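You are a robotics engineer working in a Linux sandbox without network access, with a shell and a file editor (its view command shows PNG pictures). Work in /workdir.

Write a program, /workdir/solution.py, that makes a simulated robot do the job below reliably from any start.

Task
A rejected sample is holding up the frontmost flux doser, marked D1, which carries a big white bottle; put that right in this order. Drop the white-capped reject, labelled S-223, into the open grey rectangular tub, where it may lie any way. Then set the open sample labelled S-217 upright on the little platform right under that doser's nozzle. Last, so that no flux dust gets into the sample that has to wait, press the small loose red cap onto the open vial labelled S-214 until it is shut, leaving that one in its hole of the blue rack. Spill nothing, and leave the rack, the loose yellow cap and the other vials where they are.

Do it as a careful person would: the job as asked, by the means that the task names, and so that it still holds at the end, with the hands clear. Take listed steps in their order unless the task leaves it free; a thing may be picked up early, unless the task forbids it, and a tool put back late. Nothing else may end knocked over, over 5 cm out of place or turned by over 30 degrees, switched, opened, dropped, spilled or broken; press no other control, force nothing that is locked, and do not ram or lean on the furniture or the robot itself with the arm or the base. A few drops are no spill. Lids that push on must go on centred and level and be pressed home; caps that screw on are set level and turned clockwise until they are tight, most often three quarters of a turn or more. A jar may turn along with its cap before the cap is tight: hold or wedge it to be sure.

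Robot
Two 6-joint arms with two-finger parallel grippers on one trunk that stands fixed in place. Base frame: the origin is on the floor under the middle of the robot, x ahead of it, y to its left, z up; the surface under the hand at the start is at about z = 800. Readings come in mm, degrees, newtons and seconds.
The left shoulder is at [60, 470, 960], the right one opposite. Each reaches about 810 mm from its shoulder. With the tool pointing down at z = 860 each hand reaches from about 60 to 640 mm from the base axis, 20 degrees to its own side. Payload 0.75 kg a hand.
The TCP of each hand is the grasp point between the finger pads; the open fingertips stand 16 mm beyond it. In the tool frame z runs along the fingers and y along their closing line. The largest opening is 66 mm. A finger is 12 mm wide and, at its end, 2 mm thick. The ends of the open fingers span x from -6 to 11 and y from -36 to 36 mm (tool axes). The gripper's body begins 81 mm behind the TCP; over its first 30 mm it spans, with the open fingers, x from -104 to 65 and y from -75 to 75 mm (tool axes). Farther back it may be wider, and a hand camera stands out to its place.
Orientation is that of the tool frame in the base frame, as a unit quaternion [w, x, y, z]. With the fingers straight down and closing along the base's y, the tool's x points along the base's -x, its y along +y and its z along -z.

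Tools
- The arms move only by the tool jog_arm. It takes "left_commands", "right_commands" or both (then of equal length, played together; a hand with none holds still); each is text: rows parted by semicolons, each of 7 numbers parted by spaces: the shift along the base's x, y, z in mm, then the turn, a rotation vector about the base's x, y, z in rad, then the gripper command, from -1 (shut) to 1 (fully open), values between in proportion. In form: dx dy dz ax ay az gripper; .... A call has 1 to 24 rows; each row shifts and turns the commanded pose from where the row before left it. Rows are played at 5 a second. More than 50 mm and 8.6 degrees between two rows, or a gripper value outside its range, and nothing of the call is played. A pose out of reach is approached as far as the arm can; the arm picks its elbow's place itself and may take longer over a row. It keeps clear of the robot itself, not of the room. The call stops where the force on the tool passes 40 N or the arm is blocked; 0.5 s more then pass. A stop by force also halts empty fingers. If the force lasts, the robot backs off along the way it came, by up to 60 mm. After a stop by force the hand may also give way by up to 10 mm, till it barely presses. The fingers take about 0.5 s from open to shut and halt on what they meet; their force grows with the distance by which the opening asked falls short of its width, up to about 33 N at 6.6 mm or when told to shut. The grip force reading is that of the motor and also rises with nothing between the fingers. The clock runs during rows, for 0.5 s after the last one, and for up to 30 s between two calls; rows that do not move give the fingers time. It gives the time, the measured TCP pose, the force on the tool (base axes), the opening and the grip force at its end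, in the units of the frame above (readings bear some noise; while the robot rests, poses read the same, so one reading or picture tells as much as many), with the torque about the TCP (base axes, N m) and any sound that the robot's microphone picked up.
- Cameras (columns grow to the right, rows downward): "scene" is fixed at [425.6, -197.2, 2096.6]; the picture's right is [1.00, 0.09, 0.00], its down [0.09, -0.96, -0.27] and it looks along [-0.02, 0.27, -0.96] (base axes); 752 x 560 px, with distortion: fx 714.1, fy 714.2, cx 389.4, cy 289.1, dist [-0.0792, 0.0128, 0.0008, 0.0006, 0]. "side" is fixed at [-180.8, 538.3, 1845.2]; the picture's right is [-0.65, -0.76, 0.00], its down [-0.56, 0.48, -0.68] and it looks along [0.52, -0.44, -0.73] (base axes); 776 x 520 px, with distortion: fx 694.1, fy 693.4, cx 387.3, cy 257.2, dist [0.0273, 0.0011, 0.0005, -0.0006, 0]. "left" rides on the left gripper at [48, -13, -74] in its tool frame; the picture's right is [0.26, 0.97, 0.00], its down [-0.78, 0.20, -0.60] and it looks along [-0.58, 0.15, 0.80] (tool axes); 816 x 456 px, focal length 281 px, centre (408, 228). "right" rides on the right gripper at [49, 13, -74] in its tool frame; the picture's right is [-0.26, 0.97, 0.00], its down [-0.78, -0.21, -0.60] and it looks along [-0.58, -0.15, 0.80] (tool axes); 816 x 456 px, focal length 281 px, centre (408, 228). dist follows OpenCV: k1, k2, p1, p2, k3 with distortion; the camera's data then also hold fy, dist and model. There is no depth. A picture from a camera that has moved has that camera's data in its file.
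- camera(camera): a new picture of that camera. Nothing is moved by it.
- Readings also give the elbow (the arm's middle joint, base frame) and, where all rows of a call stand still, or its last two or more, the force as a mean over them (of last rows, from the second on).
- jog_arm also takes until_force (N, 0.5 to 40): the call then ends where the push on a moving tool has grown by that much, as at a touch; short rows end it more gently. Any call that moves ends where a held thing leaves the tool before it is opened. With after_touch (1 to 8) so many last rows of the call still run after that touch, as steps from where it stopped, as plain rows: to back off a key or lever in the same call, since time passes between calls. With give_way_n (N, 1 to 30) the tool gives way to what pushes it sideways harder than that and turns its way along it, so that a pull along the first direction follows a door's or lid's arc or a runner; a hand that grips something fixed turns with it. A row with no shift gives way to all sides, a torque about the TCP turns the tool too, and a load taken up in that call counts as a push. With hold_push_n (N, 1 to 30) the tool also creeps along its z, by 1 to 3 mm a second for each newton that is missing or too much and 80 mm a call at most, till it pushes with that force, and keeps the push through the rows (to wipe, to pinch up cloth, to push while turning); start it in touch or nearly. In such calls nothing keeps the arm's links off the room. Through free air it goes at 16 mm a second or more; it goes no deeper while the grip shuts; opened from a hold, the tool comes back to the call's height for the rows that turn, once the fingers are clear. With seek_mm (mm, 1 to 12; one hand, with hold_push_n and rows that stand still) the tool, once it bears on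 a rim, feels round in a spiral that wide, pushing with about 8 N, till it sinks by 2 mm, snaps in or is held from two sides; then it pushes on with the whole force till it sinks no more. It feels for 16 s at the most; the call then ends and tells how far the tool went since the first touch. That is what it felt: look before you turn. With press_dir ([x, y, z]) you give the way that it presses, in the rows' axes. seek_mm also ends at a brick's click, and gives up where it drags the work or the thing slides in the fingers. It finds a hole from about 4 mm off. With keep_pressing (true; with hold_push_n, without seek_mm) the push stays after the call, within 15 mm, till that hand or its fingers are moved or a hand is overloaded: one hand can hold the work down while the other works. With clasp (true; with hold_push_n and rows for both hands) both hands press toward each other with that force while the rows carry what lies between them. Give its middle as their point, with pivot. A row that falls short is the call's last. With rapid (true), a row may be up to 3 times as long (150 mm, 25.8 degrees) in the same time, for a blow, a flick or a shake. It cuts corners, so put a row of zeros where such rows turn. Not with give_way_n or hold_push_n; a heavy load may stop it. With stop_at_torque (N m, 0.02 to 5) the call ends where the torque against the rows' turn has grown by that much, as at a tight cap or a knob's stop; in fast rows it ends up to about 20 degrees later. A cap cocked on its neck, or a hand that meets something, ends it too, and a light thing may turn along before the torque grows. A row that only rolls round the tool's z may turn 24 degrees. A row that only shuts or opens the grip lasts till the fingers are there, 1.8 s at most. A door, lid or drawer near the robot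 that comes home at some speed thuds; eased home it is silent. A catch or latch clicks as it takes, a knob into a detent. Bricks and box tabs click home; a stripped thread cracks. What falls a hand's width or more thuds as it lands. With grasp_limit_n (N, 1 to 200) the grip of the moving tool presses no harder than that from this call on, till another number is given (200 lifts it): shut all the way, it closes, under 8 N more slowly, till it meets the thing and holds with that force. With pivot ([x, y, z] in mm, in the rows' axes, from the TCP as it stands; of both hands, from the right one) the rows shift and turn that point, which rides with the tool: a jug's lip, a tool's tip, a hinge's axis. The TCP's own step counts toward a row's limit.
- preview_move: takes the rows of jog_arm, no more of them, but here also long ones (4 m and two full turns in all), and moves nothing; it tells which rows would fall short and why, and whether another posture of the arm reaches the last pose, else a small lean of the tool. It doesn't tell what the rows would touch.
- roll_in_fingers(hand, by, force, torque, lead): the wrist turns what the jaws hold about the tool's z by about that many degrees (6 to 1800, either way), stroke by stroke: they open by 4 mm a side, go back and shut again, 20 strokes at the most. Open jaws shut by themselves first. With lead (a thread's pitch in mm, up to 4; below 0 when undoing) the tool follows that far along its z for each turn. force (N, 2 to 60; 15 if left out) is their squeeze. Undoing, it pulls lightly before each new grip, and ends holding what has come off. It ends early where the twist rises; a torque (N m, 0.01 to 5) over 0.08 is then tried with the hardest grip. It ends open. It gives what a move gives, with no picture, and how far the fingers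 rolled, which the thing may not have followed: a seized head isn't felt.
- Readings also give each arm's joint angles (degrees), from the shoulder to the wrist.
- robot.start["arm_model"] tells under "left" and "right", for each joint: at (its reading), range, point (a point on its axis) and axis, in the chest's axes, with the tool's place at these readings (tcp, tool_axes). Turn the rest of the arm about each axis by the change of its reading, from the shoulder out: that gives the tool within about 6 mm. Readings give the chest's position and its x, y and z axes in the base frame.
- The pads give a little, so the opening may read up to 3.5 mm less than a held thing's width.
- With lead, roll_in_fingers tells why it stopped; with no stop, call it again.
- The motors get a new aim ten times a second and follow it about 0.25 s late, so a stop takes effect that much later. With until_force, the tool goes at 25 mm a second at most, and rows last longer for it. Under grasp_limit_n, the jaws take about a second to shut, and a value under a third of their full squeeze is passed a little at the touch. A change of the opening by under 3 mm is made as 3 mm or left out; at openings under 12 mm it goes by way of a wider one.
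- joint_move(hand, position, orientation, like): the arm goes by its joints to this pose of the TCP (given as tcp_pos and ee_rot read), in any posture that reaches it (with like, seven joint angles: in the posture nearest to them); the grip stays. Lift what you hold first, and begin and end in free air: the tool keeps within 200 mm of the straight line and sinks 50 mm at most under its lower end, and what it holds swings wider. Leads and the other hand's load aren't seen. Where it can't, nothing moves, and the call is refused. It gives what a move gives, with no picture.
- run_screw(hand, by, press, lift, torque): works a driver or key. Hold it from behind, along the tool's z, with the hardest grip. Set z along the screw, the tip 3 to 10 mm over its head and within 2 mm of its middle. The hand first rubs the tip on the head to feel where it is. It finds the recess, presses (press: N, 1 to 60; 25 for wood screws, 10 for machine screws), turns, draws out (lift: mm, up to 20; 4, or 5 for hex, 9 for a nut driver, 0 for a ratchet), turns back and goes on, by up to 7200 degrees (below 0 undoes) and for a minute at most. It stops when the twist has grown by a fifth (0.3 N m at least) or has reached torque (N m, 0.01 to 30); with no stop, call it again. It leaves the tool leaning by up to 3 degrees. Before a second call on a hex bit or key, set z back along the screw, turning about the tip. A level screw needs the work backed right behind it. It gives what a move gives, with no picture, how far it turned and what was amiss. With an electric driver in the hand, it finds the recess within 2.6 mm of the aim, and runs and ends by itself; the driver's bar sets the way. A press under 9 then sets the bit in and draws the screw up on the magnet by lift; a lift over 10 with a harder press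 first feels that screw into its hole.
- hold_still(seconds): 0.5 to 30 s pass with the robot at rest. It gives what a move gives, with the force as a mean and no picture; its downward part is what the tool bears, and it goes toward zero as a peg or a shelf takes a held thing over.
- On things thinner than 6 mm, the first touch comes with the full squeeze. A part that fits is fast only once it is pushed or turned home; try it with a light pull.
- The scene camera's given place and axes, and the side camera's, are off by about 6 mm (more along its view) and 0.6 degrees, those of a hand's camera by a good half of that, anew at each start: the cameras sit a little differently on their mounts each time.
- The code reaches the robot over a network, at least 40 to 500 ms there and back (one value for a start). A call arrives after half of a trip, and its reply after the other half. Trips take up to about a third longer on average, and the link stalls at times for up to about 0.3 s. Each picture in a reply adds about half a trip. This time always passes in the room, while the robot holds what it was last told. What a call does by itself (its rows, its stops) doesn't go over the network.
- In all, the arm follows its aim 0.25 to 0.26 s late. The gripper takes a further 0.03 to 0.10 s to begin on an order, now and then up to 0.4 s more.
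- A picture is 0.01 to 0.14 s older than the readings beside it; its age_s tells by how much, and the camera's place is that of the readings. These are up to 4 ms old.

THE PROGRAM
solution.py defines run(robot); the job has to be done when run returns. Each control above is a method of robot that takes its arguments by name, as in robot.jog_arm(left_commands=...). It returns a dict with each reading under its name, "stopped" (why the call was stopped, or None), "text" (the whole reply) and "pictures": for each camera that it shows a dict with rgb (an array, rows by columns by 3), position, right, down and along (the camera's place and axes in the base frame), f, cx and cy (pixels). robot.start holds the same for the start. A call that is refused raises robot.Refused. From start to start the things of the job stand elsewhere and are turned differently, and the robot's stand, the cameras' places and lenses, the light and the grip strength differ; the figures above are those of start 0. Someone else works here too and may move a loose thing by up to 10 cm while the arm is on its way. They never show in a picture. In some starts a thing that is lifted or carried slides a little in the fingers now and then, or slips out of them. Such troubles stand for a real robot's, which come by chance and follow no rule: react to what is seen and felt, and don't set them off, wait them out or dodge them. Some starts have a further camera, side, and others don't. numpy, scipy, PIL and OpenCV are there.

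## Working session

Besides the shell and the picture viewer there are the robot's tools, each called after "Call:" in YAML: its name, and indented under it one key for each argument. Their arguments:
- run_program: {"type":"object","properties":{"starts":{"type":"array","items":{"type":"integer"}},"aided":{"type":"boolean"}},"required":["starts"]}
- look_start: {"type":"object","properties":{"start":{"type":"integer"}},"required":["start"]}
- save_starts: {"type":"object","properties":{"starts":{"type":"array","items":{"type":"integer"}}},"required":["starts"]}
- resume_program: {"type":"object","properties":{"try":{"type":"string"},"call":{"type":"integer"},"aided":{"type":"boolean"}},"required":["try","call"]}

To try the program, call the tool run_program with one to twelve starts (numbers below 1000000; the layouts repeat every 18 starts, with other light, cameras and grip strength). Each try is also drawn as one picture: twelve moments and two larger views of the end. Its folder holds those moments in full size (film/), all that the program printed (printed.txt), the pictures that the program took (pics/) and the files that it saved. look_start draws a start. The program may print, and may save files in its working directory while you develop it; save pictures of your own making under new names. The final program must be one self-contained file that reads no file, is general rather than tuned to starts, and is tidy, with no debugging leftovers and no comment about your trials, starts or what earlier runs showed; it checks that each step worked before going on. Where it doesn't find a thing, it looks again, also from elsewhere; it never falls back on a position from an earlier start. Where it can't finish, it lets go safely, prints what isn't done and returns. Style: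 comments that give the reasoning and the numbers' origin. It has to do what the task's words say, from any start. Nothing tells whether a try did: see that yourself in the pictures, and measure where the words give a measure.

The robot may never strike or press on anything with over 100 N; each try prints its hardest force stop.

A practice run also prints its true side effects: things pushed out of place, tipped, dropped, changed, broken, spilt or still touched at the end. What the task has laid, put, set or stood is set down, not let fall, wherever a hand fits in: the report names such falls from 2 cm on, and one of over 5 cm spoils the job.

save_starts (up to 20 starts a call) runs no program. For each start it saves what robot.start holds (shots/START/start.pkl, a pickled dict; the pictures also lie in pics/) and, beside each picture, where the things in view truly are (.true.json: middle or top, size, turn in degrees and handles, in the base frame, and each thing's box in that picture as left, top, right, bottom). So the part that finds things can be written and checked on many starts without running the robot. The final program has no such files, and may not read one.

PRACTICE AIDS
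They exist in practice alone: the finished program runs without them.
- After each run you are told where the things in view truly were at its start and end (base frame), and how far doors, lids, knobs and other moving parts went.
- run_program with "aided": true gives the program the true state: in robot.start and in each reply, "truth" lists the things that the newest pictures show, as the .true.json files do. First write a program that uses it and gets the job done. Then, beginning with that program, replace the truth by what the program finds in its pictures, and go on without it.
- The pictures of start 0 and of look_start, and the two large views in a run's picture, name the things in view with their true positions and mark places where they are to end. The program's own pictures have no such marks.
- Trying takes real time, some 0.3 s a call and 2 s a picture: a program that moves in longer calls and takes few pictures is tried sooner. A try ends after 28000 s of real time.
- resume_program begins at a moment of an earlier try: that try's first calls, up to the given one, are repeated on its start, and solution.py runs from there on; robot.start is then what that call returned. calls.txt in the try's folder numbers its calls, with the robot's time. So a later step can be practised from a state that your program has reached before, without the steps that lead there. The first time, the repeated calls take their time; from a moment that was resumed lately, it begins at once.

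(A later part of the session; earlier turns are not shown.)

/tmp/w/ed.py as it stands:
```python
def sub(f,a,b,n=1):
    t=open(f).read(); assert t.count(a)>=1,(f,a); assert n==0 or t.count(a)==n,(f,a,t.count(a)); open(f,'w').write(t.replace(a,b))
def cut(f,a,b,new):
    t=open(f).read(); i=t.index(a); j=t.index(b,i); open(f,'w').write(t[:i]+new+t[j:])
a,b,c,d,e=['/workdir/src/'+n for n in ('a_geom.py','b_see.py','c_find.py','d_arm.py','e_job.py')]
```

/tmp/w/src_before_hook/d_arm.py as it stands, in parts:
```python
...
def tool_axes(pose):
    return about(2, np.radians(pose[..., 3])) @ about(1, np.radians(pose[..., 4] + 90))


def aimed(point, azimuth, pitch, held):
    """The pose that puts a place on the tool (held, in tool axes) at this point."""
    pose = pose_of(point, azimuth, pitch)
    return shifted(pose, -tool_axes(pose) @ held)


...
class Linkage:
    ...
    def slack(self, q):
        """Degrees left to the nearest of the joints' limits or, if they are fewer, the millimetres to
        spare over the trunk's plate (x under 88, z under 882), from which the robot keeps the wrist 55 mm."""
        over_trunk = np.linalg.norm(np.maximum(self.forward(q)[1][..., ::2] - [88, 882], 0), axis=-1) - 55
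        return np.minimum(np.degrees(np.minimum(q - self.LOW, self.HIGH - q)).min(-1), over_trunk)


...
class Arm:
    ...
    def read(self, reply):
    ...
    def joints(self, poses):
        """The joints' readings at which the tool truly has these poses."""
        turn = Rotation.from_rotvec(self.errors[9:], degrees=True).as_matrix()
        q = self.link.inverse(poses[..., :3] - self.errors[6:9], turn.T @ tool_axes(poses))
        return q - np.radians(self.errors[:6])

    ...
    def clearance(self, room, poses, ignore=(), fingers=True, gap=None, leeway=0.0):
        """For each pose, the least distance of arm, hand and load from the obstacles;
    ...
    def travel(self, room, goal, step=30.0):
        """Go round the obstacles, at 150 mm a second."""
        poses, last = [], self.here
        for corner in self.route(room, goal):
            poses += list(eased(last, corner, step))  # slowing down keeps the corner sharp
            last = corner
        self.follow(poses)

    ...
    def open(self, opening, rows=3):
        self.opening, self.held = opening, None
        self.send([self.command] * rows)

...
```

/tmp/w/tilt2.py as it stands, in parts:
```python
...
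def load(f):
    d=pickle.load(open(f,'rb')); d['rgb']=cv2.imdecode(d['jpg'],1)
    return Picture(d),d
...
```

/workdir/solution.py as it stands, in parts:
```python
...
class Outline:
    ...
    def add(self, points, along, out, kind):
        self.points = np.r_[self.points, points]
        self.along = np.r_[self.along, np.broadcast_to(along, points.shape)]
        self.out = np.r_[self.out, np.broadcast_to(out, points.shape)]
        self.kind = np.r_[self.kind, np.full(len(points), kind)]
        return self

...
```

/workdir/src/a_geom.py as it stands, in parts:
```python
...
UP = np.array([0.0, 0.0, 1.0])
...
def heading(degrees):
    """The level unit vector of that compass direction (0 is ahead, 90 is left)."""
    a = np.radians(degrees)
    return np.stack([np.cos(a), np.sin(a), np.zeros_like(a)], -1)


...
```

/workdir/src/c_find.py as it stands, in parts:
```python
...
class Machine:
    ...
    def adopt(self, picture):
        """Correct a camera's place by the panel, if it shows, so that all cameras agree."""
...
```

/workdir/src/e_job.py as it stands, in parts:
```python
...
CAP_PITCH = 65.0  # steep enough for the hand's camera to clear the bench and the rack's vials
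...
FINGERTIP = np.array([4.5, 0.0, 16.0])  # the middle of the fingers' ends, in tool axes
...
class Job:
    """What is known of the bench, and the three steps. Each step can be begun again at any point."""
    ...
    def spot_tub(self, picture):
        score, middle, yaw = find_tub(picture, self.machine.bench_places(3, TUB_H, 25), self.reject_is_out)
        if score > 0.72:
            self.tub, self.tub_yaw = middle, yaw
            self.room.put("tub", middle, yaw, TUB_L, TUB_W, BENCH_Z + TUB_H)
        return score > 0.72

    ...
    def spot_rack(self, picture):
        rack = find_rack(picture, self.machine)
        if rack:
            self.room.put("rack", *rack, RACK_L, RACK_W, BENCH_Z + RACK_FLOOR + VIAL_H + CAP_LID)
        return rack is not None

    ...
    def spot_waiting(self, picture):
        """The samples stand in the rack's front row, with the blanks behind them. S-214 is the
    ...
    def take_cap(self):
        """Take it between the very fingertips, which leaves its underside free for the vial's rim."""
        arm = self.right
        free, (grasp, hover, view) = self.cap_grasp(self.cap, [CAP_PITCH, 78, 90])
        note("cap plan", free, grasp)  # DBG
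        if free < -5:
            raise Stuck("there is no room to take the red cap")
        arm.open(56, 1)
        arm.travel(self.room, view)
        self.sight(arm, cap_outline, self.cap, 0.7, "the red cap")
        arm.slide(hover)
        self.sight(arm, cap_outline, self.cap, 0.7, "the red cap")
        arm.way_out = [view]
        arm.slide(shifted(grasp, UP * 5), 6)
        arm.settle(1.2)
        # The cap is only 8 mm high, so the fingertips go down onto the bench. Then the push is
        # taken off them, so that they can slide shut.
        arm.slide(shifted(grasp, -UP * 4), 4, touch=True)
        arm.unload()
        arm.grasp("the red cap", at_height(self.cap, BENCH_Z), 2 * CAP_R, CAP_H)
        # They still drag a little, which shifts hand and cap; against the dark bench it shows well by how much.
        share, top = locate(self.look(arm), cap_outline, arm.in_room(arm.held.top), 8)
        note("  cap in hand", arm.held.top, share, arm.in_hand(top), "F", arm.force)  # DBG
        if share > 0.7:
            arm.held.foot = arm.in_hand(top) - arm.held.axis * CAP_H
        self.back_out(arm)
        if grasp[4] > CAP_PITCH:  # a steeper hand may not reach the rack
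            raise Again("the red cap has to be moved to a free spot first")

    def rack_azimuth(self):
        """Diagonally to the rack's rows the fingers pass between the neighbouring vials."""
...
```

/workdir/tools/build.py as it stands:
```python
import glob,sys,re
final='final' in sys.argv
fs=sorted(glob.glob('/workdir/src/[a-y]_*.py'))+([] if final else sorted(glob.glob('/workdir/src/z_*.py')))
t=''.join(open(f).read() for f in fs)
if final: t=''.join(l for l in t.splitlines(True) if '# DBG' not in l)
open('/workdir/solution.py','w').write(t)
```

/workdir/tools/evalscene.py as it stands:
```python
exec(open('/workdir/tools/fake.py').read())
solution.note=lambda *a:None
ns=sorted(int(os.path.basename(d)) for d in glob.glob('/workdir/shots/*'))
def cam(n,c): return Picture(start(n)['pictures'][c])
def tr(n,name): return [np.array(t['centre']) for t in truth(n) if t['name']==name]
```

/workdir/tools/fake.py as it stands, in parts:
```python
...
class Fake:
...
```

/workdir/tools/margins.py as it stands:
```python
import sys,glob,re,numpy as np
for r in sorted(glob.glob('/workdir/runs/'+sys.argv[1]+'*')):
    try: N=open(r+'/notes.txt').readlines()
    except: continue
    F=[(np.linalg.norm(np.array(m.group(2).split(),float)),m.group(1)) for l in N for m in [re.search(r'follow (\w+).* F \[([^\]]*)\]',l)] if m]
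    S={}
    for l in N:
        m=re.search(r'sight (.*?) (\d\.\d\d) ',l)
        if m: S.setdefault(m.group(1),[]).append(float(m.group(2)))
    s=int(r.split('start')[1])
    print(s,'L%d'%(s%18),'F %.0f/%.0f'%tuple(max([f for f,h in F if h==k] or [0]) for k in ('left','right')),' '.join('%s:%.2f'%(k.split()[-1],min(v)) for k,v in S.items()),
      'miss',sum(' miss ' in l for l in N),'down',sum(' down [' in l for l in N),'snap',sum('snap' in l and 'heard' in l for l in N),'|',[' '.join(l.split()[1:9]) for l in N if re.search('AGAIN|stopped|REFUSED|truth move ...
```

Call:
run_program:
  starts: [500000,501001,502002,503003,504004,505005,506006,507007,508008]

```text
start 500000: the program ran to its end; ended at 209 s after 100 calls; force stops 0; side effects: none; picture: runs/064_start500000/film.png
truly, at the start (base frame, mm): rejected sample vial middle [706.0, 220.0, 1026.0], turned -90.0 degrees; reject tub middle [274.0, -103.0, 856.0], turned -4.0 degrees; sample vial middle [372.0, 17.0, 831.0], turned -88.0 degrees; first doser stand top [706.0, 220.0, 995.0], turned -90.0 degrees; sample vial middle [431.0, -272.0, 835.0], turned -90.0 degrees; front mixer cup middle [481.0, 333.0, 1206.0], turned to 0.0 degrees (shut 0.0, open 360.0); front mixer clamp middle [471.0, 334.0, 1268.0], turned to 0.0 degrees (shut 0.0, open 155.0); vial cap middle [431.0, -356.0, 865.0], turned -90.0 degrees; vial cap middle [350.0, -170.0, 804.0], turned -90.0 degrees; blank vial middle [473.0, -272.0, 835.0], turned -90.0 degrees; rear mixer button middle [529.0, -174.0, 856.0], slid to -0.0 (shut 0.0, open 4.0); dosed sample vial middle [431.0, -356.0, 835.0], turned -90.0 degrees; blank vial middle [473.0, -314.0, 835.0], turned -90.0 degrees; front mixer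 button middle [529.0, -126.0, 856.0], slid to -0.0 (shut 0.0, open 4.0); small vial rack middle [452.0, -335.0, 821.0], turned -90.0 degrees; dose button middle [529.0, -78.0, 856.0], slid to -0.0 (shut 0.0, open 4.0)
truly, at the end (base frame, mm): rejected sample vial middle [281.0, -118.0, 838.0], turned 154.0 degrees; reject tub middle [274.0, -103.0, 856.0], turned -4.0 degrees; sample vial middle [704.0, 219.0, 1026.0], turned 14.0 degrees; first doser stand top [706.0, 220.0, 995.0], turned -90.0 degrees; sample vial middle [431.0, -270.0, 835.0], turned -90.0 degrees; front mixer cup middle [481.0, 333.0, 1206.0], turned to 0.0 degrees (shut 0.0, open 360.0); front mixer clamp middle [471.0, 334.0, 1268.0], turned to 0.0 degrees (shut 0.0, open 155.0); jar lid middle [445.0, -490.0, 859.0], turned -90.0 degrees; jar lid middle [445.0, -575.0, 859.0], turned -90.0 degrees; vial cap middle [350.0, -400.0, 804.0], turned -90.0 degrees; vial cap middle [431.0, -356.0, 865.0], turned -90.0 degrees; iron ore jar middle [445.0, -490.0, 831.0], turned -90.0 degrees; limestone jar middle [445.0, -575.0, 831.0], turned -90.0 degrees; dosed sample vial middle [431.0, -356.0, 835.0], turned -90.0 degrees; vial cap middle [431.0, -270.0, 865.0], turned -135.0 degrees; small vial rack middle [452.0, -335.0, 821.0], turned -90.0 degrees
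truly, parts that move: front mixer cup turns from 0 (shut) to 360 (open) degrees: 0 at the start, 0 to 0 on the way, 0 at the end; front mixer clamp turns from 0 (shut) to 155 (open) degrees: 0 at the start, 0 to 0 on the way, 0 at the end; rear mixer button slides from 0 (shut) to 4 (open) mm: -0 at the start, -0 to -0 on the way, -0 at the end; front mixer button slides from 0 (shut) to 4 (open) mm: -0 at the start, -0 to -0 on the way, -0 at the end; dose button slides from 0 (shut) to 4 (open) mm: -0 at the start, -0 to -0 on the way, -0 at the end; reset switch turns from 0 (shut) to 60 (open) degrees: 60 at the start, 60 to 60 on the way, 60 at the end; extraction switch turns from 0 (shut) to 60 (open) degrees: 60 at the start, 60 to 60 on the way, 60 at the end; main switch turns from 0 (shut) to 90 (open) degrees: 90 at the start, 90 to 90 on the way, 90 at the end
Done.

start 501001: the program ran to its end; ended at 296 s after 129 calls; force stops 0; side effects: none; picture: runs/064_start501001/film.png
truly, at the start (base frame, mm): rejected sample vial middle [706.0, 220.0, 1026.0], turned -90.0 degrees; reject tub middle [308.0, 85.0, 856.0], turned 179.0 degrees; sample vial middle [426.0, 106.0, 831.0], turned 147.0 degrees; first doser stand top [706.0, 220.0, 995.0], turned -90.0 degrees; sample vial middle [463.0, -272.0, 835.0], turned -90.0 degrees; front mixer cup middle [482.0, 333.0, 1206.0], turned to 0.0 degrees (shut 0.0, open 360.0); front clamp shoe middle [471.0, 353.0, 1273.0], slid to -0.0 (shut 0.0, open 4.0); front mixer clamp middle [471.0, 334.0, 1268.0], turned to 0.0 degrees (shut 0.0, open 155.0); vial cap middle [350.0, -170.0, 804.0], turned -90.0 degrees; vial cap middle [463.0, -356.0, 865.0], turned -90.0 degrees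; rear mixer button middle [529.0, -174.0, 856.0], slid to -0.0 (shut 0.0, open 4.0); front mixer button middle [529.0, -126.0, 856.0], slid to -0.0 (shut 0.0, open 4.0); blank vial middle [505.0, -272.0, 835.0], turned -90.0 degrees; dose button middle [529.0, -78.0, 856.0], slid to -0.0 (shut 0.0, open 4.0); dosed sample vial middle [463.0, -356.0, 835.0], turned -90.0 degrees; blank vial middle [505.0, -314.0, 835.0], turned -90.0 degrees
truly, at the end (base frame, mm): rejected sample vial middle [306.0, 86.0, 835.0], turned -127.0 degrees; reject tub middle [308.0, 85.0, 856.0], turned 179.0 degrees; sample vial middle [706.0, 220.0, 1026.0], turned -167.0 degrees; first doser stand top [706.0, 220.0, 995.0], turned -90.0 degrees; sample vial middle [463.0, -272.0, 835.0], turned -90.0 degrees; front mixer cup middle [482.0, 333.0, 1206.0], turned to 0.0 degrees (shut 0.0, open 360.0); vial cap middle [350.0, -400.0, 804.0], turned -90.0 degrees; front clamp shoe middle [471.0, 353.0, 1273.0], slid to -0.0 (shut 0.0, open 4.0); front mixer clamp middle [471.0, 334.0, 1268.0], turned to 0.0 degrees (shut 0.0, open 155.0); jar lid middle [477.0, -490.0, 859.0], turned -90.0 degrees; jar lid middle [477.0, -575.0, 859.0], turned -90.0 degrees; vial cap middle [463.0, -356.0, 865.0], turned -90.0 degrees; iron ore jar middle [477.0, -490.0, 831.0], turned -90.0 degrees; limestone jar middle [477.0, -575.0, 831.0], turned -90.0 degrees; dosed sample vial middle [463.0, -356.0, 835.0], turned -90.0 degrees; vial cap middle [463.0, -272.0, 865.0], turned -44.0 degrees
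truly, parts that move: front mixer cup turns from 0 (shut) to 360 (open) degrees: 0 at the start, 0 to 0 on the way, 0 at the end; front clamp shoe slides from 0 (shut) to 4 (open) mm: -0 at the start, -0 to -0 on the way, -0 at the end; front mixer clamp turns from 0 (shut) to 155 (open) degrees: 0 at the start, 0 to 0 on the way, 0 at the end; rear mixer button slides from 0 (shut) to 4 (open) mm: -0 at the start, -0 to -0 on the way, -0 at the end; front mixer button slides from 0 (shut) to 4 (open) mm: -0 at the start, -0 to -0 on the way, -0 at the end; dose button slides from 0 (shut) to 4 (open) mm: -0 at the start, -0 to -0 on the way, -0 at the end; reset switch turns from 0 (shut) to 60 (open) degrees: 60 at the start, 60 to 60 on the way, 60 at the end; extraction switch turns from 0 (shut) to 60 (open) degrees: 60 at the start, 60 to 60 on the way, 60 at the end
Done.

start 502002: the program ran to its end; ended at 257 s after 106 calls; force stops 0; side effects: none; picture: runs/064_start502002/film.png
truly, at the start (base frame, mm): rejected sample vial middle [706.0, 320.0, 1026.0], turned -90.0 degrees; reject tub middle [361.0, 139.0, 856.0], turned 121.0 degrees; sample vial middle [330.0, 223.0, 831.0], turned -90.0 degrees; first doser stand top [706.0, 320.0, 995.0], turned -90.0 degrees; sample vial middle [501.0, -139.0, 835.0], turned -90.0 degrees; front clamp shoe middle [471.0, 453.0, 1273.0], slid to -0.0 (shut 0.0, open 4.0); front mixer clamp middle [471.0, 434.0, 1268.0], turned to 0.0 degrees (shut 0.0, open 155.0); front mixer cup middle [481.0, 433.0, 1206.0], turned to 0.0 degrees (shut 0.0, open 360.0); jar lid middle [515.0, -442.0, 859.0], turned -90.0 degrees; jar lid middle [515.0, -357.0, 859.0], turned -90.0 degrees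; vial cap middle [350.0, -300.0, 804.0], turned -90.0 degrees; limestone jar middle [515.0, -442.0, 831.0], turned -90.0 degrees; iron ore jar middle [515.0, -357.0, 831.0], turned -90.0 degrees; vial cap middle [501.0, -223.0, 865.0], turned -90.0 degrees; sponge middle [530.0, -617.0, 816.0]
truly, at the end (base frame, mm): rejected sample vial middle [367.0, 135.0, 820.0], turned -112.0 degrees; reject tub middle [361.0, 139.0, 856.0], turned 121.0 degrees; sample vial middle [706.0, 319.0, 1026.0], turned -4.0 degrees; first doser stand top [706.0, 320.0, 995.0], turned -90.0 degrees; sample vial middle [502.0, -138.0, 835.0], turned -90.0 degrees; front mixer cup middle [481.0, 433.0, 1206.0], turned to 0.0 degrees (shut 0.0, open 360.0); front clamp shoe middle [471.0, 453.0, 1273.0], slid to -0.0 (shut 0.0, open 4.0); front mixer clamp middle [471.0, 434.0, 1268.0], turned to 0.0 degrees (shut 0.0, open 155.0); vial cap middle [350.0, -300.0, 804.0], turned -90.0 degrees; jar lid middle [515.0, -442.0, 859.0], turned -90.0 degrees; limestone jar middle [515.0, -442.0, 831.0], turned -90.0 degrees; jar lid middle [515.0, -357.0, 859.0], turned -90.0 degrees
truly, parts that move: front clamp shoe slides from 0 (shut) to 4 (open) mm: -0 at the start, -0 to -0 on the way, -0 at the end; front mixer clamp turns from 0 (shut) to 155 (open) degrees: 0 at the start, 0 to 0 on the way, 0 at the end; front mixer cup turns from 0 (shut) to 360 (open) degrees: 0 at the start, 0 to 0 on the way, 0 at the end; main switch turns from 0 (shut) to 90 (open) degrees: 90 at the start, 90 to 90 on the way, 90 at the end; reset switch turns from 0 (shut) to 60 (open) degrees: 60 at the start, 60 to 60 on the way, 60 at the end; extraction switch turns from 0 (shut) to 60 (open)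 degrees: 60 at the start, 60 to 60 on the way, 60 at the end; doser dial turns from 0 (shut) to 135 (open) degrees: 0 at the start, 0 to 0 on the way, 0 at the end; grams dial turns from 0 (shut) to 100 (open) degrees: 0 at the start, 0 to 0 on the way, 0 at the end
Done.

start 503003: the program ran to its end; ended at 237 s after 102 calls; force stops 0; side effects: none; picture: runs/064_start503003/film.png
truly, at the start (base frame, mm): rejected sample vial middle [706.0, 370.0, 1026.0], turned -90.0 degrees; reject tub middle [447.0, 64.0, 856.0], turned 91.0 degrees; sample vial middle [374.0, 229.0, 831.0], turned 14.0 degrees; first doser stand top [706.0, 370.0, 995.0], turned -90.0 degrees; sample vial middle [435.0, -122.0, 835.0], turned -90.0 degrees; front clamp shoe middle [471.0, 503.0, 1273.0], slid to -0.0 (shut 0.0, open 4.0); front mixer clamp middle [471.0, 484.0, 1268.0], turned to 0.0 degrees (shut 0.0, open 155.0); front mixer cup middle [481.0, 483.0, 1206.0], turned to 0.0 degrees (shut 0.0, open 360.0); jar lid middle [449.0, -425.0, 859.0], turned -90.0 degrees; jar lid middle [449.0, -340.0, 859.0], turned -90.0 degrees; limestone jar middle [449.0, -425.0, 831.0], turned -90.0 degrees; iron ore jar middle [449.0, -340.0, 831.0], turned -90.0 degrees; sponge middle [464.0, -600.0, 816.0]; sample spoon middle [484.0, -515.0, 807.0], turned 0.0 degrees; vial cap middle [435.0, -206.0, 865.0], turned -90.0 degrees; vial cap middle [350.0, -250.0, 804.0], turned -90.0 degrees
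truly, at the end (base frame, mm): rejected sample vial middle [449.0, 66.0, 835.0], turned 167.0 degrees; reject tub middle [447.0, 64.0, 856.0], turned 91.0 degrees; sample vial middle [706.0, 369.0, 1026.0], turned 12.0 degrees; first doser stand top [706.0, 370.0, 995.0], turned -90.0 degrees; sample vial middle [434.0, -121.0, 835.0], turned -90.0 degrees; front mixer cup middle [481.0, 483.0, 1206.0], turned to 0.0 degrees (shut 0.0, open 360.0); front mixer clamp middle [471.0, 484.0, 1268.0], turned to 0.0 degrees (shut 0.0, open 155.0); front clamp shoe middle [471.0, 503.0, 1273.0], slid to -0.0 (shut 0.0, open 4.0); jar lid middle [449.0, -425.0, 859.0], turned -90.0 degrees; limestone jar middle [449.0, -425.0, 831.0], turned -90.0 degrees; jar lid middle [449.0, -340.0, 859.0], turned -90.0 degrees; sponge middle [464.0, -600.0, 816.0]; iron ore jar middle [449.0, -340.0, 831.0], turned -90.0 degrees; vial cap middle [350.0, -250.0, 804.0], turned -90.0 degrees; sample spoon middle [484.0, -515.0, 807.0], turned 0.0 degrees
truly, parts that move: front clamp shoe slides from 0 (shut) to 4 (open) mm: -0 at the start, -0 to -0 on the way, -0 at the end; front mixer clamp turns from 0 (shut) to 155 (open) degrees: 0 at the start, 0 to 0 on the way, 0 at the end; front mixer cup turns from 0 (shut) to 360 (open) degrees: 0 at the start, 0 to 0 on the way, 0 at the end; main switch turns from 0 (shut) to 90 (open) degrees: 90 at the start, 90 to 90 on the way, 90 at the end; reset switch turns from 0 (shut) to 60 (open) degrees: 60 at the start, 60 to 60 on the way, 60 at the end; extraction switch turns from 0 (shut) to 60 (open) degrees: 60 at the start, 60 to 60 on the way, 60 at the end; doser dial turns from 0 (shut) to 135 (open) degrees: 0 at the start,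 0 to 0 on the way, 0 at the end; grams dial turns from 0 (shut) to 100 (open) degrees: 0 at the start, 0 to 0 on the way, 0 at the end
Done.

start 504004: the program ran to its end; ended at 205 s after 104 calls; force stops 0; side effects: none; picture: runs/064_start504004/film.png
truly, at the start (base frame, mm): rejected sample vial middle [706.0, 270.0, 1026.0], turned -90.0 degrees; reject tub middle [444.0, -81.0, 856.0], turned -91.0 degrees; sample vial middle [354.0, 138.0, 831.0], turned -134.0 degrees; first doser stand top [706.0, 270.0, 995.0], turned -90.0 degrees; sample vial middle [473.0, -222.0, 835.0], turned -90.0 degrees; front mixer cup middle [482.0, 383.0, 1206.0], turned to 0.0 degrees (shut 0.0, open 360.0); front clamp shoe middle [471.0, 403.0, 1273.0], slid to -0.0 (shut 0.0, open 4.0); front mixer clamp middle [471.0, 384.0, 1268.0], turned to 0.0 degrees (shut 0.0, open 155.0); vial cap middle [350.0, -120.0, 804.0], turned -90.0 degrees; vial cap middle [473.0, -306.0, 865.0], turned -90.0 degrees; reset switch middle [521.0, 228.0, 860.0], turned to 60.0 degrees (shut 0.0, open 60.0); rear mixer button middle [529.0, -124.0, 856.0], slid to -0.0 (shut 0.0, open 4.0)
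truly, at the end (base frame, mm): rejected sample vial middle [444.0, -80.0, 835.0], turned 170.0 degrees; reject tub middle [444.0, -81.0, 856.0], turned -91.0 degrees; sample vial middle [705.0, 269.0, 1026.0], turned -111.0 degrees; first doser stand top [706.0, 270.0, 995.0], turned -90.0 degrees; sample vial middle [474.0, -221.0, 835.0], turned -95.0 degrees; front mixer cup middle [482.0, 383.0, 1206.0], turned to 0.0 degrees (shut 0.0, open 360.0); front clamp shoe middle [471.0, 403.0, 1273.0], slid to -0.0 (shut 0.0, open 4.0); front mixer clamp middle [471.0, 384.0, 1268.0], turned to 0.0 degrees (shut 0.0, open 155.0); vial cap middle [350.0, -350.0, 804.0], turned -90.0 degrees; jar lid middle [487.0, -525.0, 859.0], turned -90.0 degrees; jar lid middle [487.0, -440.0, 859.0], turned -90.0 degrees; limestone jar middle [487.0, -525.0, 831.0], turned -90.0 degrees; iron ore jar middle [487.0, -440.0, 831.0], turned -90.0 degrees; vial cap middle [473.0, -306.0, 865.0], turned -90.0 degrees
truly, parts that move: front mixer cup turns from 0 (shut) to 360 (open) degrees: 0 at the start, 0 to 0 on the way, 0 at the end; front clamp shoe slides from 0 (shut) to 4 (open) mm: -0 at the start, -0 to -0 on the way, -0 at the end; front mixer clamp turns from 0 (shut) to 155 (open) degrees: 0 at the start, 0 to 0 on the way, 0 at the end; reset switch turns from 0 (shut) to 60 (open) degrees: 60 at the start, 60 to 60 on the way, 60 at the end; rear mixer button slides from 0 (shut) to 4 (open) mm: -0 at the start, -0 to -0 on the way, -0 at the end; main switch turns from 0 (shut) to 90 (open) degrees: 90 at the start, 90 to 90 on the way, 90 at the end; extraction switch turns from 0 (shut) to 60 (open) degrees: 60 at the start, 60 to 60 on the way, 60 at the end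; doser dial turns from 0 (shut) to 135 (open) degrees: 0 at the start, 0 to 0 on the way, 0 at the end
Done.

start 505005: the program ran to its end; ended at 221 s after 107 calls; force stops 0; side effects: none; picture: runs/064_start505005/film.png
truly, at the start (base frame, mm): rejected sample vial middle [706.0, 320.0, 1026.0], turned -90.0 degrees; reject tub middle [360.0, 1.0, 856.0], turned -179.0 degrees; sample vial middle [287.0, 85.0, 831.0], turned 75.0 degrees; first doser stand top [706.0, 320.0, 995.0], turned -90.0 degrees; sample vial middle [555.0, -172.0, 835.0], turned -90.0 degrees; front mixer cup middle [481.0, 433.0, 1206.0], turned to 0.0 degrees (shut 0.0, open 360.0); front mixer clamp middle [471.0, 434.0, 1268.0], turned to 0.0 degrees (shut 0.0, open 155.0); vial cap middle [350.0, -300.0, 804.0], turned -90.0 degrees; jar lid middle [569.0, -475.0, 859.0], turned -90.0 degrees; jar lid middle [569.0, -390.0, 859.0], turned -90.0 degrees; reset switch middle [521.0, 278.0, 860.0], turned to 60.0 degrees (shut 0.0, open 60.0); limestone jar middle [569.0, -475.0, 831.0], turned -90.0 degrees; iron ore jar middle [569.0, -390.0, 831.0], turned -90.0 degrees; vial cap middle [555.0, -256.0, 865.0], turned -90.0 degrees; vial cap middle [706.0, 320.0, 1056.0], turned -90.0 degrees
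truly, at the end (base frame, mm): rejected sample vial middle [363.0, -14.0, 836.0], turned 171.0 degrees; reject tub middle [360.0, 1.0, 856.0], turned -179.0 degrees; sample vial middle [706.0, 320.0, 1026.0], turned -177.0 degrees; first doser stand top [706.0, 320.0, 995.0], turned -90.0 degrees; sample vial middle [555.0, -172.0, 835.0], turned -90.0 degrees; front mixer cup middle [481.0, 433.0, 1206.0], turned to 0.0 degrees (shut 0.0, open 360.0); front mixer clamp middle [471.0, 434.0, 1268.0], turned to 0.0 degrees (shut 0.0, open 155.0); vial cap middle [350.0, -300.0, 804.0], turned -90.0 degrees
truly, parts that move: front mixer cup turns from 0 (shut) to 360 (open) degrees: 0 at the start, 0 to 0 on the way, 0 at the end; front mixer clamp turns from 0 (shut) to 155 (open) degrees: 0 at the start, 0 to 0 on the way, 0 at the end; reset switch turns from 0 (shut) to 60 (open) degrees: 60 at the start, 60 to 60 on the way, 60 at the end; main switch turns from 0 (shut) to 90 (open) degrees: 90 at the start, 90 to 90 on the way, 90 at the end; extraction switch turns from 0 (shut) to 60 (open) degrees: 60 at the start, 60 to 60 on the way, 60 at the end; doser dial turns from 0 (shut) to 135 (open) degrees: 0 at the start, 0 to 0 on the way, 0 at the end; grams dial turns from 0 (shut) to 100 (open) degrees: 0 at the start, 0 to 0 on the way, 0 at the end; dose button slides from 0 (shut) to 4 (open) mm: -0 at the start, -0 to -0 on the way, -0 at the end
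Done.

start 506006: the program ran to its end; ended at 203 s after 101 calls; force stops 0; side effects: none; picture: runs/064_start506006/film.png
truly, at the start (base frame, mm): rejected sample vial middle [706.0, 320.0, 1026.0], turned -90.0 degrees; reject tub middle [267.0, 64.0, 856.0], turned 127.0 degrees; sample vial middle [430.0, 193.0, 831.0], turned -99.0 degrees; first doser stand top [706.0, 320.0, 995.0], turned -90.0 degrees; sample vial middle [471.0, -172.0, 835.0], turned -90.0 degrees; front mixer cup middle [481.0, 433.0, 1206.0], turned to 0.0 degrees (shut 0.0, open 360.0); front mixer clamp middle [471.0, 434.0, 1268.0], turned to 0.0 degrees (shut 0.0, open 155.0); jar lid middle [485.0, -475.0, 859.0], turned -90.0 degrees; jar lid middle [485.0, -390.0, 859.0], turned -90.0 degrees; limestone jar middle [485.0, -475.0, 831.0], turned -90.0 degrees; iron ore jar middle [485.0, -390.0, 831.0], turned -90.0 degrees; vial cap middle [350.0, -300.0, 804.0], turned -90.0 degrees; vial cap middle [471.0, -256.0, 865.0], turned -90.0 degrees; reset switch middle [521.0, 278.0, 860.0], turned to 60.0 degrees (shut 0.0, open 60.0); dosed sample vial middle [471.0, -256.0, 835.0], turned -90.0 degrees; sponge middle [500.0, -650.0, 816.0]
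truly, at the end (base frame, mm): rejected sample vial middle [268.0, 63.0, 835.0], turned -130.0 degrees; reject tub middle [267.0, 64.0, 856.0], turned 127.0 degrees; sample vial middle [707.0, 320.0, 1026.0], turned -82.0 degrees; first doser stand top [706.0, 320.0, 995.0], turned -90.0 degrees; sample vial middle [472.0, -171.0, 835.0], turned -89.0 degrees; front mixer cup middle [481.0, 433.0, 1206.0], turned to 0.0 degrees (shut 0.0, open 360.0); front mixer clamp middle [471.0, 434.0, 1268.0], turned to 0.0 degrees (shut 0.0, open 155.0); jar lid middle [485.0, -475.0, 859.0], turned -90.0 degrees; jar lid middle [485.0, -390.0, 859.0], turned -90.0 degrees; limestone jar middle [485.0, -475.0, 831.0], turned -90.0 degrees; vial cap middle [350.0, -300.0, 804.0], turned -90.0 degrees; iron ore jar middle [485.0, -390.0, 831.0], turned -90.0 degrees; sponge middle [500.0, -650.0, 816.0]
truly, parts that move: front mixer cup turns from 0 (shut) to 360 (open) degrees: 0 at the start, 0 to 0 on the way, 0 at the end; front mixer clamp turns from 0 (shut) to 155 (open) degrees: 0 at the start, 0 to 0 on the way, 0 at the end; reset switch turns from 0 (shut) to 60 (open) degrees: 60 at the start, 60 to 60 on the way, 60 at the end; extraction switch turns from 0 (shut) to 60 (open) degrees: 60 at the start, 60 to 60 on the way, 60 at the end; main switch turns from 0 (shut) to 90 (open) degrees: 90 at the start, 90 to 90 on the way, 90 at the end; doser dial turns from 0 (shut) to 135 (open) degrees: 0 at the start, 0 to 0 on the way, 0 at the end; grams dial turns from 0 (shut) to 100 (open) degrees: 0 at the start, 0 to 0 on the way, 0 at the end; dose button slides from 0 (shut) to 4 (open) mm: -0 at the start, -0 to -0 on the way, -0 at the end
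Done.

start 507007: the program ran to its end; ended at 269 s after 130 calls; force stops 0; side effects: none; picture: runs/064_start507007/film.png
truly, at the start (base frame, mm): rejected sample vial middle [706.0, 420.0, 1026.0], turned -90.0 degrees; reject tub middle [363.0, 189.0, 856.0], turned -55.0 degrees; sample vial middle [464.0, 293.0, 831.0], turned 20.0 degrees; first doser stand top [706.0, 420.0, 995.0], turned -90.0 degrees; sample vial middle [562.0, -72.0, 835.0], turned -90.0 degrees; front clamp shoe middle [471.0, 553.0, 1273.0], slid to -0.0 (shut 0.0, open 4.0); front mixer clamp middle [471.0, 534.0, 1268.0], turned to 0.0 degrees (shut 0.0, open 155.0); front mixer cup middle [481.0, 533.0, 1206.0], turned to 0.0 degrees (shut 0.0, open 360.0); jar lid middle [576.0, -375.0, 859.0], turned -90.0 degrees; limestone jar middle [576.0, -375.0, 831.0], turned -90.0 degrees; jar lid middle [576.0, -290.0, 859.0], turned -90.0 degrees; vial cap middle [350.0, -200.0, 804.0], turned -90.0 degrees
truly, at the end (base frame, mm): rejected sample vial middle [363.0, 187.0, 835.0], turned -121.0 degrees; reject tub middle [363.0, 189.0, 856.0], turned -55.0 degrees; sample vial middle [706.0, 420.0, 1026.0], turned 146.0 degrees; first doser stand top [706.0, 420.0, 995.0], turned -90.0 degrees; sample vial middle [562.0, -71.0, 835.0], turned -90.0 degrees; front mixer cup middle [481.0, 533.0, 1206.0], turned to 0.0 degrees (shut 0.0, open 360.0); front mixer clamp middle [471.0, 534.0, 1268.0], turned to 0.0 degrees (shut 0.0, open 155.0); front clamp shoe middle [471.0, 553.0, 1273.0], slid to -0.0 (shut 0.0, open 4.0); vial cap middle [363.0, 187.0, 865.0], turned -121.0 degrees; reset switch middle [521.0, 378.0, 860.0], turned to 60.0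 degrees (shut 0.0, open 60.0)
truly, parts that move: front clamp shoe slides from 0 (shut) to 4 (open) mm: -0 at the start, -0 to -0 on the way, -0 at the end; front mixer clamp turns from 0 (shut) to 155 (open) degrees: 0 at the start, 0 to 0 on the way, 0 at the end; front mixer cup turns from 0 (shut) to 360 (open) degrees: 0 at the start, 0 to 0 on the way, 0 at the end; reset switch turns from 0 (shut) to 60 (open) degrees: 60 at the start, 60 to 60 on the way, 60 at the end; main switch turns from 0 (shut) to 90 (open) degrees: 90 at the start, 90 to 90 on the way, 90 at the end; extraction switch turns from 0 (shut) to 60 (open) degrees: 60 at the start, 60 to 60 on the way, 60 at the end; doser dial turns from 0 (shut) to 135 (open) degrees: 0 at the start, 0 to 0 on the way, 0 at the end; grams dial turns from 0 (shut) to 100 (open) degrees: 0 at the start, 0 to 0 on the way, 0 at the end
Done.

start 508008: the program ran to its end; ended at 212 s after 102 calls; force stops 0; side effects: none; picture: runs/064_start508008/film.png
truly, at the start (base frame, mm): rejected sample vial middle [706.0, 320.0, 1026.0], turned -90.0 degrees; reject tub middle [235.0, 190.0, 856.0], turned -91.0 degrees; sample vial middle [350.0, 179.0, 831.0], turned -144.0 degrees; first doser stand top [706.0, 320.0, 995.0], turned -90.0 degrees; sample vial middle [419.0, -172.0, 835.0], turned -90.0 degrees; front clamp shoe middle [471.0, 453.0, 1273.0], slid to -0.0 (shut 0.0, open 4.0); jar lid middle [433.0, -475.0, 859.0], turned -90.0 degrees; front mixer clamp middle [471.0, 434.0, 1268.0], turned to 0.0 degrees (shut 0.0, open 155.0); front mixer cup middle [481.0, 433.0, 1206.0], turned to 0.0 degrees (shut 0.0, open 360.0); jar lid middle [433.0, -390.0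, 859.0], turned -90.0 degrees; limestone jar middle [433.0, -475.0, 831.0], turned -90.0 degrees; iron ore jar middle [433.0, -390.0, 831.0], turned -90.0 degrees; vial cap middle [419.0, -256.0, 865.0], turned -90.0 degrees; vial cap middle [350.0, -300.0, 804.0], turned -90.0 degrees; dosed sample vial middle [419.0, -256.0, 835.0], turned -90.0 degrees; sample spoon middle [468.0, -565.0, 807.0], turned 0.0 degrees
truly, at the end (base frame, mm): rejected sample vial middle [234.0, 180.0, 837.0], turned -103.0 degrees; reject tub middle [235.0, 190.0, 856.0], turned -91.0 degrees; sample vial middle [708.0, 317.0, 1026.0], turned -24.0 degrees; first doser stand top [706.0, 320.0, 995.0], turned -90.0 degrees; sample vial middle [419.0, -172.0, 835.0], turned -90.0 degrees; front mixer cup middle [481.0, 433.0, 1206.0], turned to 0.0 degrees (shut 0.0, open 360.0); front clamp shoe middle [471.0, 453.0, 1273.0], slid to -0.0 (shut 0.0, open 4.0); front mixer clamp middle [471.0, 434.0, 1268.0], turned to 0.0 degrees (shut 0.0, open 155.0); jar lid middle [433.0, -475.0, 859.0], turned -90.0 degrees; jar lid middle [433.0, -390.0, 859.0], turned -90.0 degrees; limestone jar middle [433.0, -475.0, 831.0], turned -90.0 degrees; iron ore jar middle [433.0, -390.0, 831.0], turned -90.0 degrees; vial cap middle [350.0, -300.0, 804.0], turned -90.0 degrees; vial cap middle [221.0, 169.0, 861.0], turned -103.0 degrees; sponge middle [448.0, -650.0, 816.0]; vial cap middle [419.0, -256.0, 865.0], turned -90.0 degrees
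truly, parts that move: front clamp shoe slides from 0 (shut) to 4 (open) mm: -0 at the start, -0 to -0 on the way, -0 at the end; front mixer clamp turns from 0 (shut) to 155 (open) degrees: 0 at the start, 0 to 0 on the way, 0 at the end; front mixer cup turns from 0 (shut) to 360 (open) degrees: 0 at the start, 0 to 0 on the way, 0 at the end; main switch turns from 0 (shut) to 90 (open) degrees: 90 at the start, 90 to 90 on the way, 90 at the end; reset switch turns from 0 (shut) to 60 (open) degrees: 60 at the start, 60 to 60 on the way, 60 at the end; extraction switch turns from 0 (shut) to 60 (open) degrees: 60 at the start, 60 to 60 on the way, 60 at the end; doser dial turns from 0 (shut) to 135 (open) degrees: 0 at the start, 0 to 0 on the way, 0 at the end; grams dial turns from 0 (shut) to 100 (open) degrees: 0 at the start, 0 to 0 on the way, 0 at the end
Done.
```

```bash
cd /workdir; python3 tools/margins.py 064 | cut -c1-330; grep -h "cap lies" runs/064_*/notes.txt | cut -c1-100; python3 tools/build.py final; awk 'length>120' solution.py; grep -nE "DBG|BIAS|note\(|keep\(|truly\(|trace\(|open\(.*['\"]" solution.py; wc -l solution.py; sed -n 62,96p src/b_see.py
```

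```text
500000 L14 F 30/17 D1:0.65 tub:0.84 S-217:0.91 rack:0.93 cap:1.00 S-214:0.82 miss 3 down 1 snap 1 | []
501001 L7 F 35/19 D1:0.40 tub:0.62 S-217:0.94 rack:0.83 cap:1.00 S-214:0.72 miss 3 down 2 snap 1 | ['AGAIN the tub is not seen under the']
502002 L0 F 24/22 D1:0.57 tub:0.72 S-217:0.94 rack:0.49 cap:0.98 S-214:0.70 miss 3 down 1 snap 1 | ['AGAIN the rack is not seen where it']
503003 L11 F 25/18 D1:0.52 tub:0.68 S-217:0.59 rack:0.85 cap:1.00 S-214:0.71 miss 3 down 1 snap 1 | []
504004 L4 F 26/18 D1:0.52 tub:0.69 S-217:0.84 rack:0.99 cap:1.00 S-214:0.75 miss 3 down 1 snap 1 | []
505005 L15 F 29/22 D1:0.52 tub:0.72 S-217:0.81 rack:0.78 cap:1.00 S-214:0.70 miss 3 down 1 snap 1 | []
506006 L8 F 21/20 D1:0.44 tub:0.72 S-217:0.51 rack:0.91 cap:1.00 S-214:0.73 miss 3 down 1 snap 1 | []
507007 L1 F 21/32 D1:0.57 tub:0.93 S-217:0.73 rack:0.78 cap:0.93 S-214:0.71 miss 5 down 2 snap 1 | []
508008 L12 F 21/18 D1:0.44 tub:0.82 S-217:0.85 rack:0.87 cap:1.00 S-214:0.72 miss 4 down 1 snap 1 | []
188   cap lies 0.98 [0.6 0.5 0.3]  askew 0.07
202   cap lies 0.98 [ 0.3  2.2 -0.1]  askew 0.07
271   cap lies 0.96 [-0.5 -0.1  1.5]  askew 0.23
289   cap lies 0.92 [-0.4 -0.   0. ]  askew 0.09
229   cap lies 0.85 [0.7 0.  0.1]  askew 0.12
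248   cap lies 0.88 [ 1.4  1.2 -1.5]  askew 0.25
210   cap lies 0.88 [0.1 0.2 0.3]  askew 0.06
228   cap lies 0.90 [-0.4  1.9 -1.1]  askew 0.18
184   cap lies 0.92 [1.  0.3 1.4]  askew 0.29
198   cap lies 0.90 [ 1.4  0.9 -0.2]  askew 0.17
188   cap lies 0.92 [0.2 0.5 0.4]  askew 0.13
213   cap lies 0.90 [ 0.4  0.5 -1. ]  askew 0.26
178   cap lies 0.98 [0.2 0.6 1.1]  askew 0.20
196   cap lies 0.90 [ 0.2  2.  -0.2]  askew 0.09
235   cap lies 0.96 [-0.3  0.3  0.8]  askew 0.19
260   cap lies 0.96 [-0.3  1.3 -0.4]  askew 0.16
189   cap lies 0.85 [1.  0.1 0.9]  askew 0.25
205   cap lies 0.77 [ 0.9 -0.6 -0.7]  askew 0.29
1900 solution.py

    def blobs(self, layer, least, z):
        """(middle, diameter) of each patch of a colour, taken to lie level at height z."""
        mask = (self.layers[layer] > least).astype(np.uint8)
        found = []
        for contour in cv2.findContours(mask, cv2.RETR_EXTERNAL, cv2.CHAIN_APPROX_NONE)[0]:
            if len(contour) < 10:
                continue
            hull = self.on_plane(cv2.convexHull(contour), z)
            m = cv2.moments(hull[:, :2].astype(np.float32))
            if m["m00"] > 20:
                middle = np.array([m["m10"] / m["m00"], m["m01"] / m["m00"], z])
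                found.append((middle, 2 * np.sqrt(m["m00"] / np.pi) + self.mm_per_pixel(middle)))
        return found

    def true_turn(self, bench_yaw):
        """The turn that takes the camera's axes as read to its true ones, or None.

        Nearly all straight edges of the machine run along the bench's three axes, so
        the plane through the camera and such an edge contains one of those axes.
        """
        grey = np.sqrt(cv2.cvtColor(self.rgb, cv2.COLOR_RGB2GRAY) / 255.0)
        lines = cv2.createLineSegmentDetector().detect((grey * 255).astype(np.uint8))[0]
        if lines is None:
            return None
        lines = lines[:, 0]
        length = np.linalg.norm(lines[:, 2:] - lines[:, :2], axis=1)
        lines, length = lines[length > 18], length[length > 18]
        if len(lines) < 20:
            return None
        bench = about(2, np.radians(bench_yaw))
        normals = np.cross(self.rays(lines[:, :2]), self.rays(lines[:, 2:])) @ bench
        normals /= np.linalg.norm(normals, axis=1, keepdims=True)
        noise = np.hypot(0.45 / length, 0.002)  # half a pixel over the edge's length
        # Vote among the turns that the readings' error allows (up to 6 degrees), then refine the winner.
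```

```bash
cd /workdir; grep -nE "survey|sight the rack|rack plan|AGAIN" runs/064_start502002/notes.txt | cut -c1-200; ls runs/064_start502002/*fix_on_rack*; python3 - <<'EOF'
import pickle,glob,cv2,numpy as np
fs=sorted(glob.glob('/workdir/runs/064_start502002/*fix_on_rack*'))
ims=[cv2.imdecode(pickle.load(open(f,'rb'))['jpg'],1)[...,::-1] for f in fs]
cv2.imwrite('/workdir/view/a.png',np.hstack(ims))
EOF
```

```text
7: 11 survey: missing [] tub [362.3 142.3 912. ] 122.00 sample [332.2 228.1 862. ] cap [352.  -65.2 807.8] waiting [ 501.  -135.6  866. ]
51: 74 survey: missing [] tub [361.4 143.3 912. ] 120.00 sample [332.7 227.6 862. ] cap [352.  -65.1 807.8] waiting [ 500.8 -135.1  866. ]
53: 74 survey: missing [] tub [361.4 143.3 912. ] 120.00 sample [332.2 228.1 862. ] cap [352.  -65.1 807.8] waiting [ 500.8 -135.1  866. ]
108:142 survey: missing [] tub [362.4 144.3 912. ] 120.00 sample [332.2 228.1 862. ] cap [352.  -65.1 807.8] waiting [ 501.  -135.1  866. ]
109:146 rack plan 24.89 [ 500.9 -137.8  877.4   89.4   65. ]
114:151   sight the rack 0.49 [4.4 9.  4.7] reach 52
115:151 AGAIN the rack is not seen where it was 50.50 56.00
118:160 survey: missing [] tub [361.4 143.3 912. ] 120.00 sample [332.2 228.1 862. ] cap [352.  -65.1 807.8] waiting [ 501.  -135.6  866. ]
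119:164 rack plan 25.33 [ 501.  -138.3  877.4   89.4   65. ]
124:169   sight the rack 0.72 [4.8 8.3 4.5] reach 58
146:197 rack plan 8.30 [ 499.1 -137.5  877.4   44.4   65. ]
runs/064_start502002/k018_fix_on_rack.pkl
runs/064_start502002/k020_fix_on_rack.pkl
```

View /workdir/view/a.png

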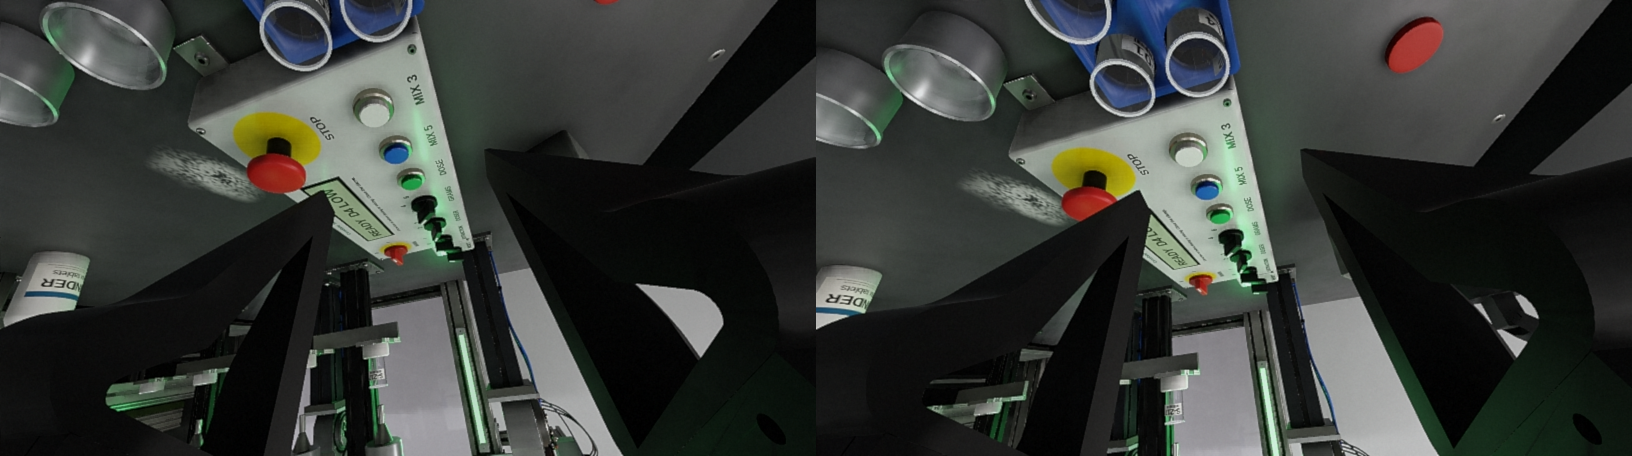

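```bash
cd /tmp/w; cat > p7.py <<'EOF'
exec(open('/tmp/w/ed.py').read())
sub(e,'''        arm = self.right
        arm.travel(self.room, aimed(self.waiting + UP * 85, self.rack_azimuth(), CAP_PITCH, FINGERTIP))
        middles = self.rims - self.waiting
''','''        arm, azimuth, middles = self.right, self.rack_azimuth(), self.rims - self.waiting
        view = self.rims.mean(0) + UP * 85 - heading(azimuth) * 30  # they show between picture's edge and fingertips
        arm.travel(self.room, aimed(view, azimuth, CAP_PITCH, FINGERTIP))
''')
EOF
python3 p7.py; cd /workdir; python3 tools/build.py; cd /tmp/w; cat > rk.py <<'EOF'
exec(open('/workdir/tools/evalscene.py').read())
cv2.setNumThreads(1)
res={}
cnt={}
for n in ns:
    if cnt.get(n%18,0)>=4: continue
    j=Job(Fake(n)); p=j.machine.adopt(cam(n,'scene'))
    ok=[j.spot_tub(p),j.spot_rack(p),j.spot_waiting(p)]
    if not all(ok): continue
    cnt[n%18]=cnt.get(n%18,0)+1
    az=j.rack_azimuth(); arm=j.right
    view=j.rims.mean(0)+UP*85-heading(az)*30
    pose=aimed(view,az,CAP_PITCH,FINGERTIP)
    cl=arm.clearance(j.room,pose[None],gap=56)[0]; sl=arm.link.slack(arm.joints(pose))
    loc=(j.rims-pose[:3])@tool_axes(pose)-[49,13,-74]
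    al=loc@[-0.58,-0.15,0.80]; row=228+281*(loc@[-0.78,-0.21,-0.60])/al; col=408+281*(loc@[-0.26,0.97,0])/al
    res.setdefault(n%18,[]).append((az-j.machine.yaw,cl,sl,len(j.rims),row.min(),row.max(),col.min(),col.max()))
for k in sorted(res):
    r=np.array(res[k]); print(k,np.round(r[:,0]),np.round(r[:,1:].min(0)),np.round(r[:,1:].max(0)))
EOF
python3 rk.py
```

```text
0 [90. 90. 90. 90.] [ 68.  32.   3.  59. 122. 362. 451.] [ 68.  34.   3.  60. 123. 363. 452.]
1 [45. 45. 45. 45.] [ 68.  17.   3.  66. 123. 348. 450.] [ 68.  27.   3.  67. 124. 349. 450.]
2 [45. 45. 45. 45.] [ 68.  33.   3.  67. 123. 349. 449.] [ 68.  38.   3.  67. 123. 349. 450.]
3 [45. 45. 45. 45.] [ 68.  39.   3.  67. 123. 348. 449.] [ 68.  41.   3.  67. 124. 349. 451.]
4 [45. 45. 45. 45.] [ 68.  34.   3.  67. 123. 348. 449.] [ 68.  34.   3.  67. 124. 349. 450.]
5 [ 0. 45. 45.  0.] [ 68.  31.   3.  41. 124. 349. 430.] [ 68.  41.   3.  67. 129. 366. 450.]
6 [45. 45.  0. 45.] [ 68.  32.   3.  43. 124. 348. 429.] [ 68.  42.   3.  66. 127. 367. 451.]
7 [45. 45. 45. 45.] [ 68.  33.   3.  66. 123. 349. 449.] [ 68.  34.   3.  67. 123. 349. 450.]
8 [45. 45. 45. 45.] [ 68.  34.   3.  67. 123. 348. 449.] [ 68.  35.   3.  67. 124. 349. 450.]
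9 [45. 45.  0. 45.] [ 68.  31.   3.  42. 123. 348. 429.] [ 68.  41.   3.  67. 128. 366. 450.]
10 [45. 45. 45. 45.] [ 68.  36.   3.  67. 123. 348. 450.] [ 68.  38.   3.  67. 124. 349. 451.]
11 [45. 45. 45. 45.] [ 68.  33.   3.  66. 123. 348. 449.] [ 68.  34.   3.  67. 124. 350. 450.]
12 [45.  0.  0. 45.] [ 68.  31.   3.  42. 123. 350. 429.] [ 68.  41.   3.  67. 129. 366. 450.]
13 [45. 45. 45. 45.] [ 68.  41.   3.  67. 123. 347. 449.] [ 68.  42.   3.  67. 124. 349. 452.]
14 [45. 45. 45. 45.] [ 68.  32.   3.  67. 123. 348. 448.] [ 68.  33.   3.  67. 124. 349. 451.]
15 [45. 45. 45. 45.] [ 68.  41.   3.  67. 123. 348. 449.] [ 68.  41.   3.  67. 124. 348. 451.]
16 [45. 45. 45. 45.] [ 68.  38.   3.  67. 123. 348. 449.] [ 68.  38.   3.  67. 124. 350. 450.]
17 [45. 45. 45. 45.] [ 68.  34.   3.  67. 123. 348. 449.] [ 68.  35.   3.  67. 123. 349. 450.]
```

```bash
cd /workdir; python3 tools/build.py final; awk 'length>120' solution.py; python3 - <<'EOF'
import ast,re,builtins
src=open('/workdir/solution.py').read(); t=ast.parse(src)
defs=set()
for n in ast.walk(t):
    if isinstance(n,(ast.FunctionDef,ast.ClassDef)): defs.add(n.name)
    if isinstance(n,ast.Name) and isinstance(n.ctx,ast.Store): defs.add(n.id)
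    if isinstance(n,ast.Attribute) and isinstance(n.ctx,ast.Store): defs.add(n.attr)
loads={n.id for n in ast.walk(t) if isinstance(n,ast.Name) and isinstance(n.ctx,ast.Load)}|{n.attr for n in ast.walk(t) if isinstance(n,ast.Attribute) and isinstance(n.ctx,ast.Load)}
print('unused',sorted(defs-loads))
args={a.arg for n in ast.walk(t) if isinstance(n,ast.arguments) for a in n.args+n.kwonlyargs+[x for x in (n.vararg,n.kwarg) if x]}
names={n.id for n in ast.walk(t) if isinstance(n,ast.Name) and isinstance(n.ctx,ast.Load)}
print('undefined',sorted(names-defs-args-set(dir(builtins))))
for f in ast.walk(t):
    if isinstance(f,ast.FunctionDef):
        st={n.id for n in ast.walk(f) if isinstance(n,ast.Name) and isinstance(n.ctx,ast.Store)}|{a.arg for a in f.args.args}
        ld={n.id for n in ast.walk(f) if isinstance(n,ast.Name) and isinstance(n.ctx,ast.Load)}
        u=st-ld-{'_','self'}
        if u: print(f.name,u)
print(re.findall(r'.*(?:trial|tries |earlier run|start \d|layout).*',src))
EOF
python3 -c "import solution"; rm -rf __pycache__
```

```text
unused ['_', '__init__', 'run']
undefined ['Rotation', 'cv2', 'dijkstra', 'np', 'trouble']
[]
```

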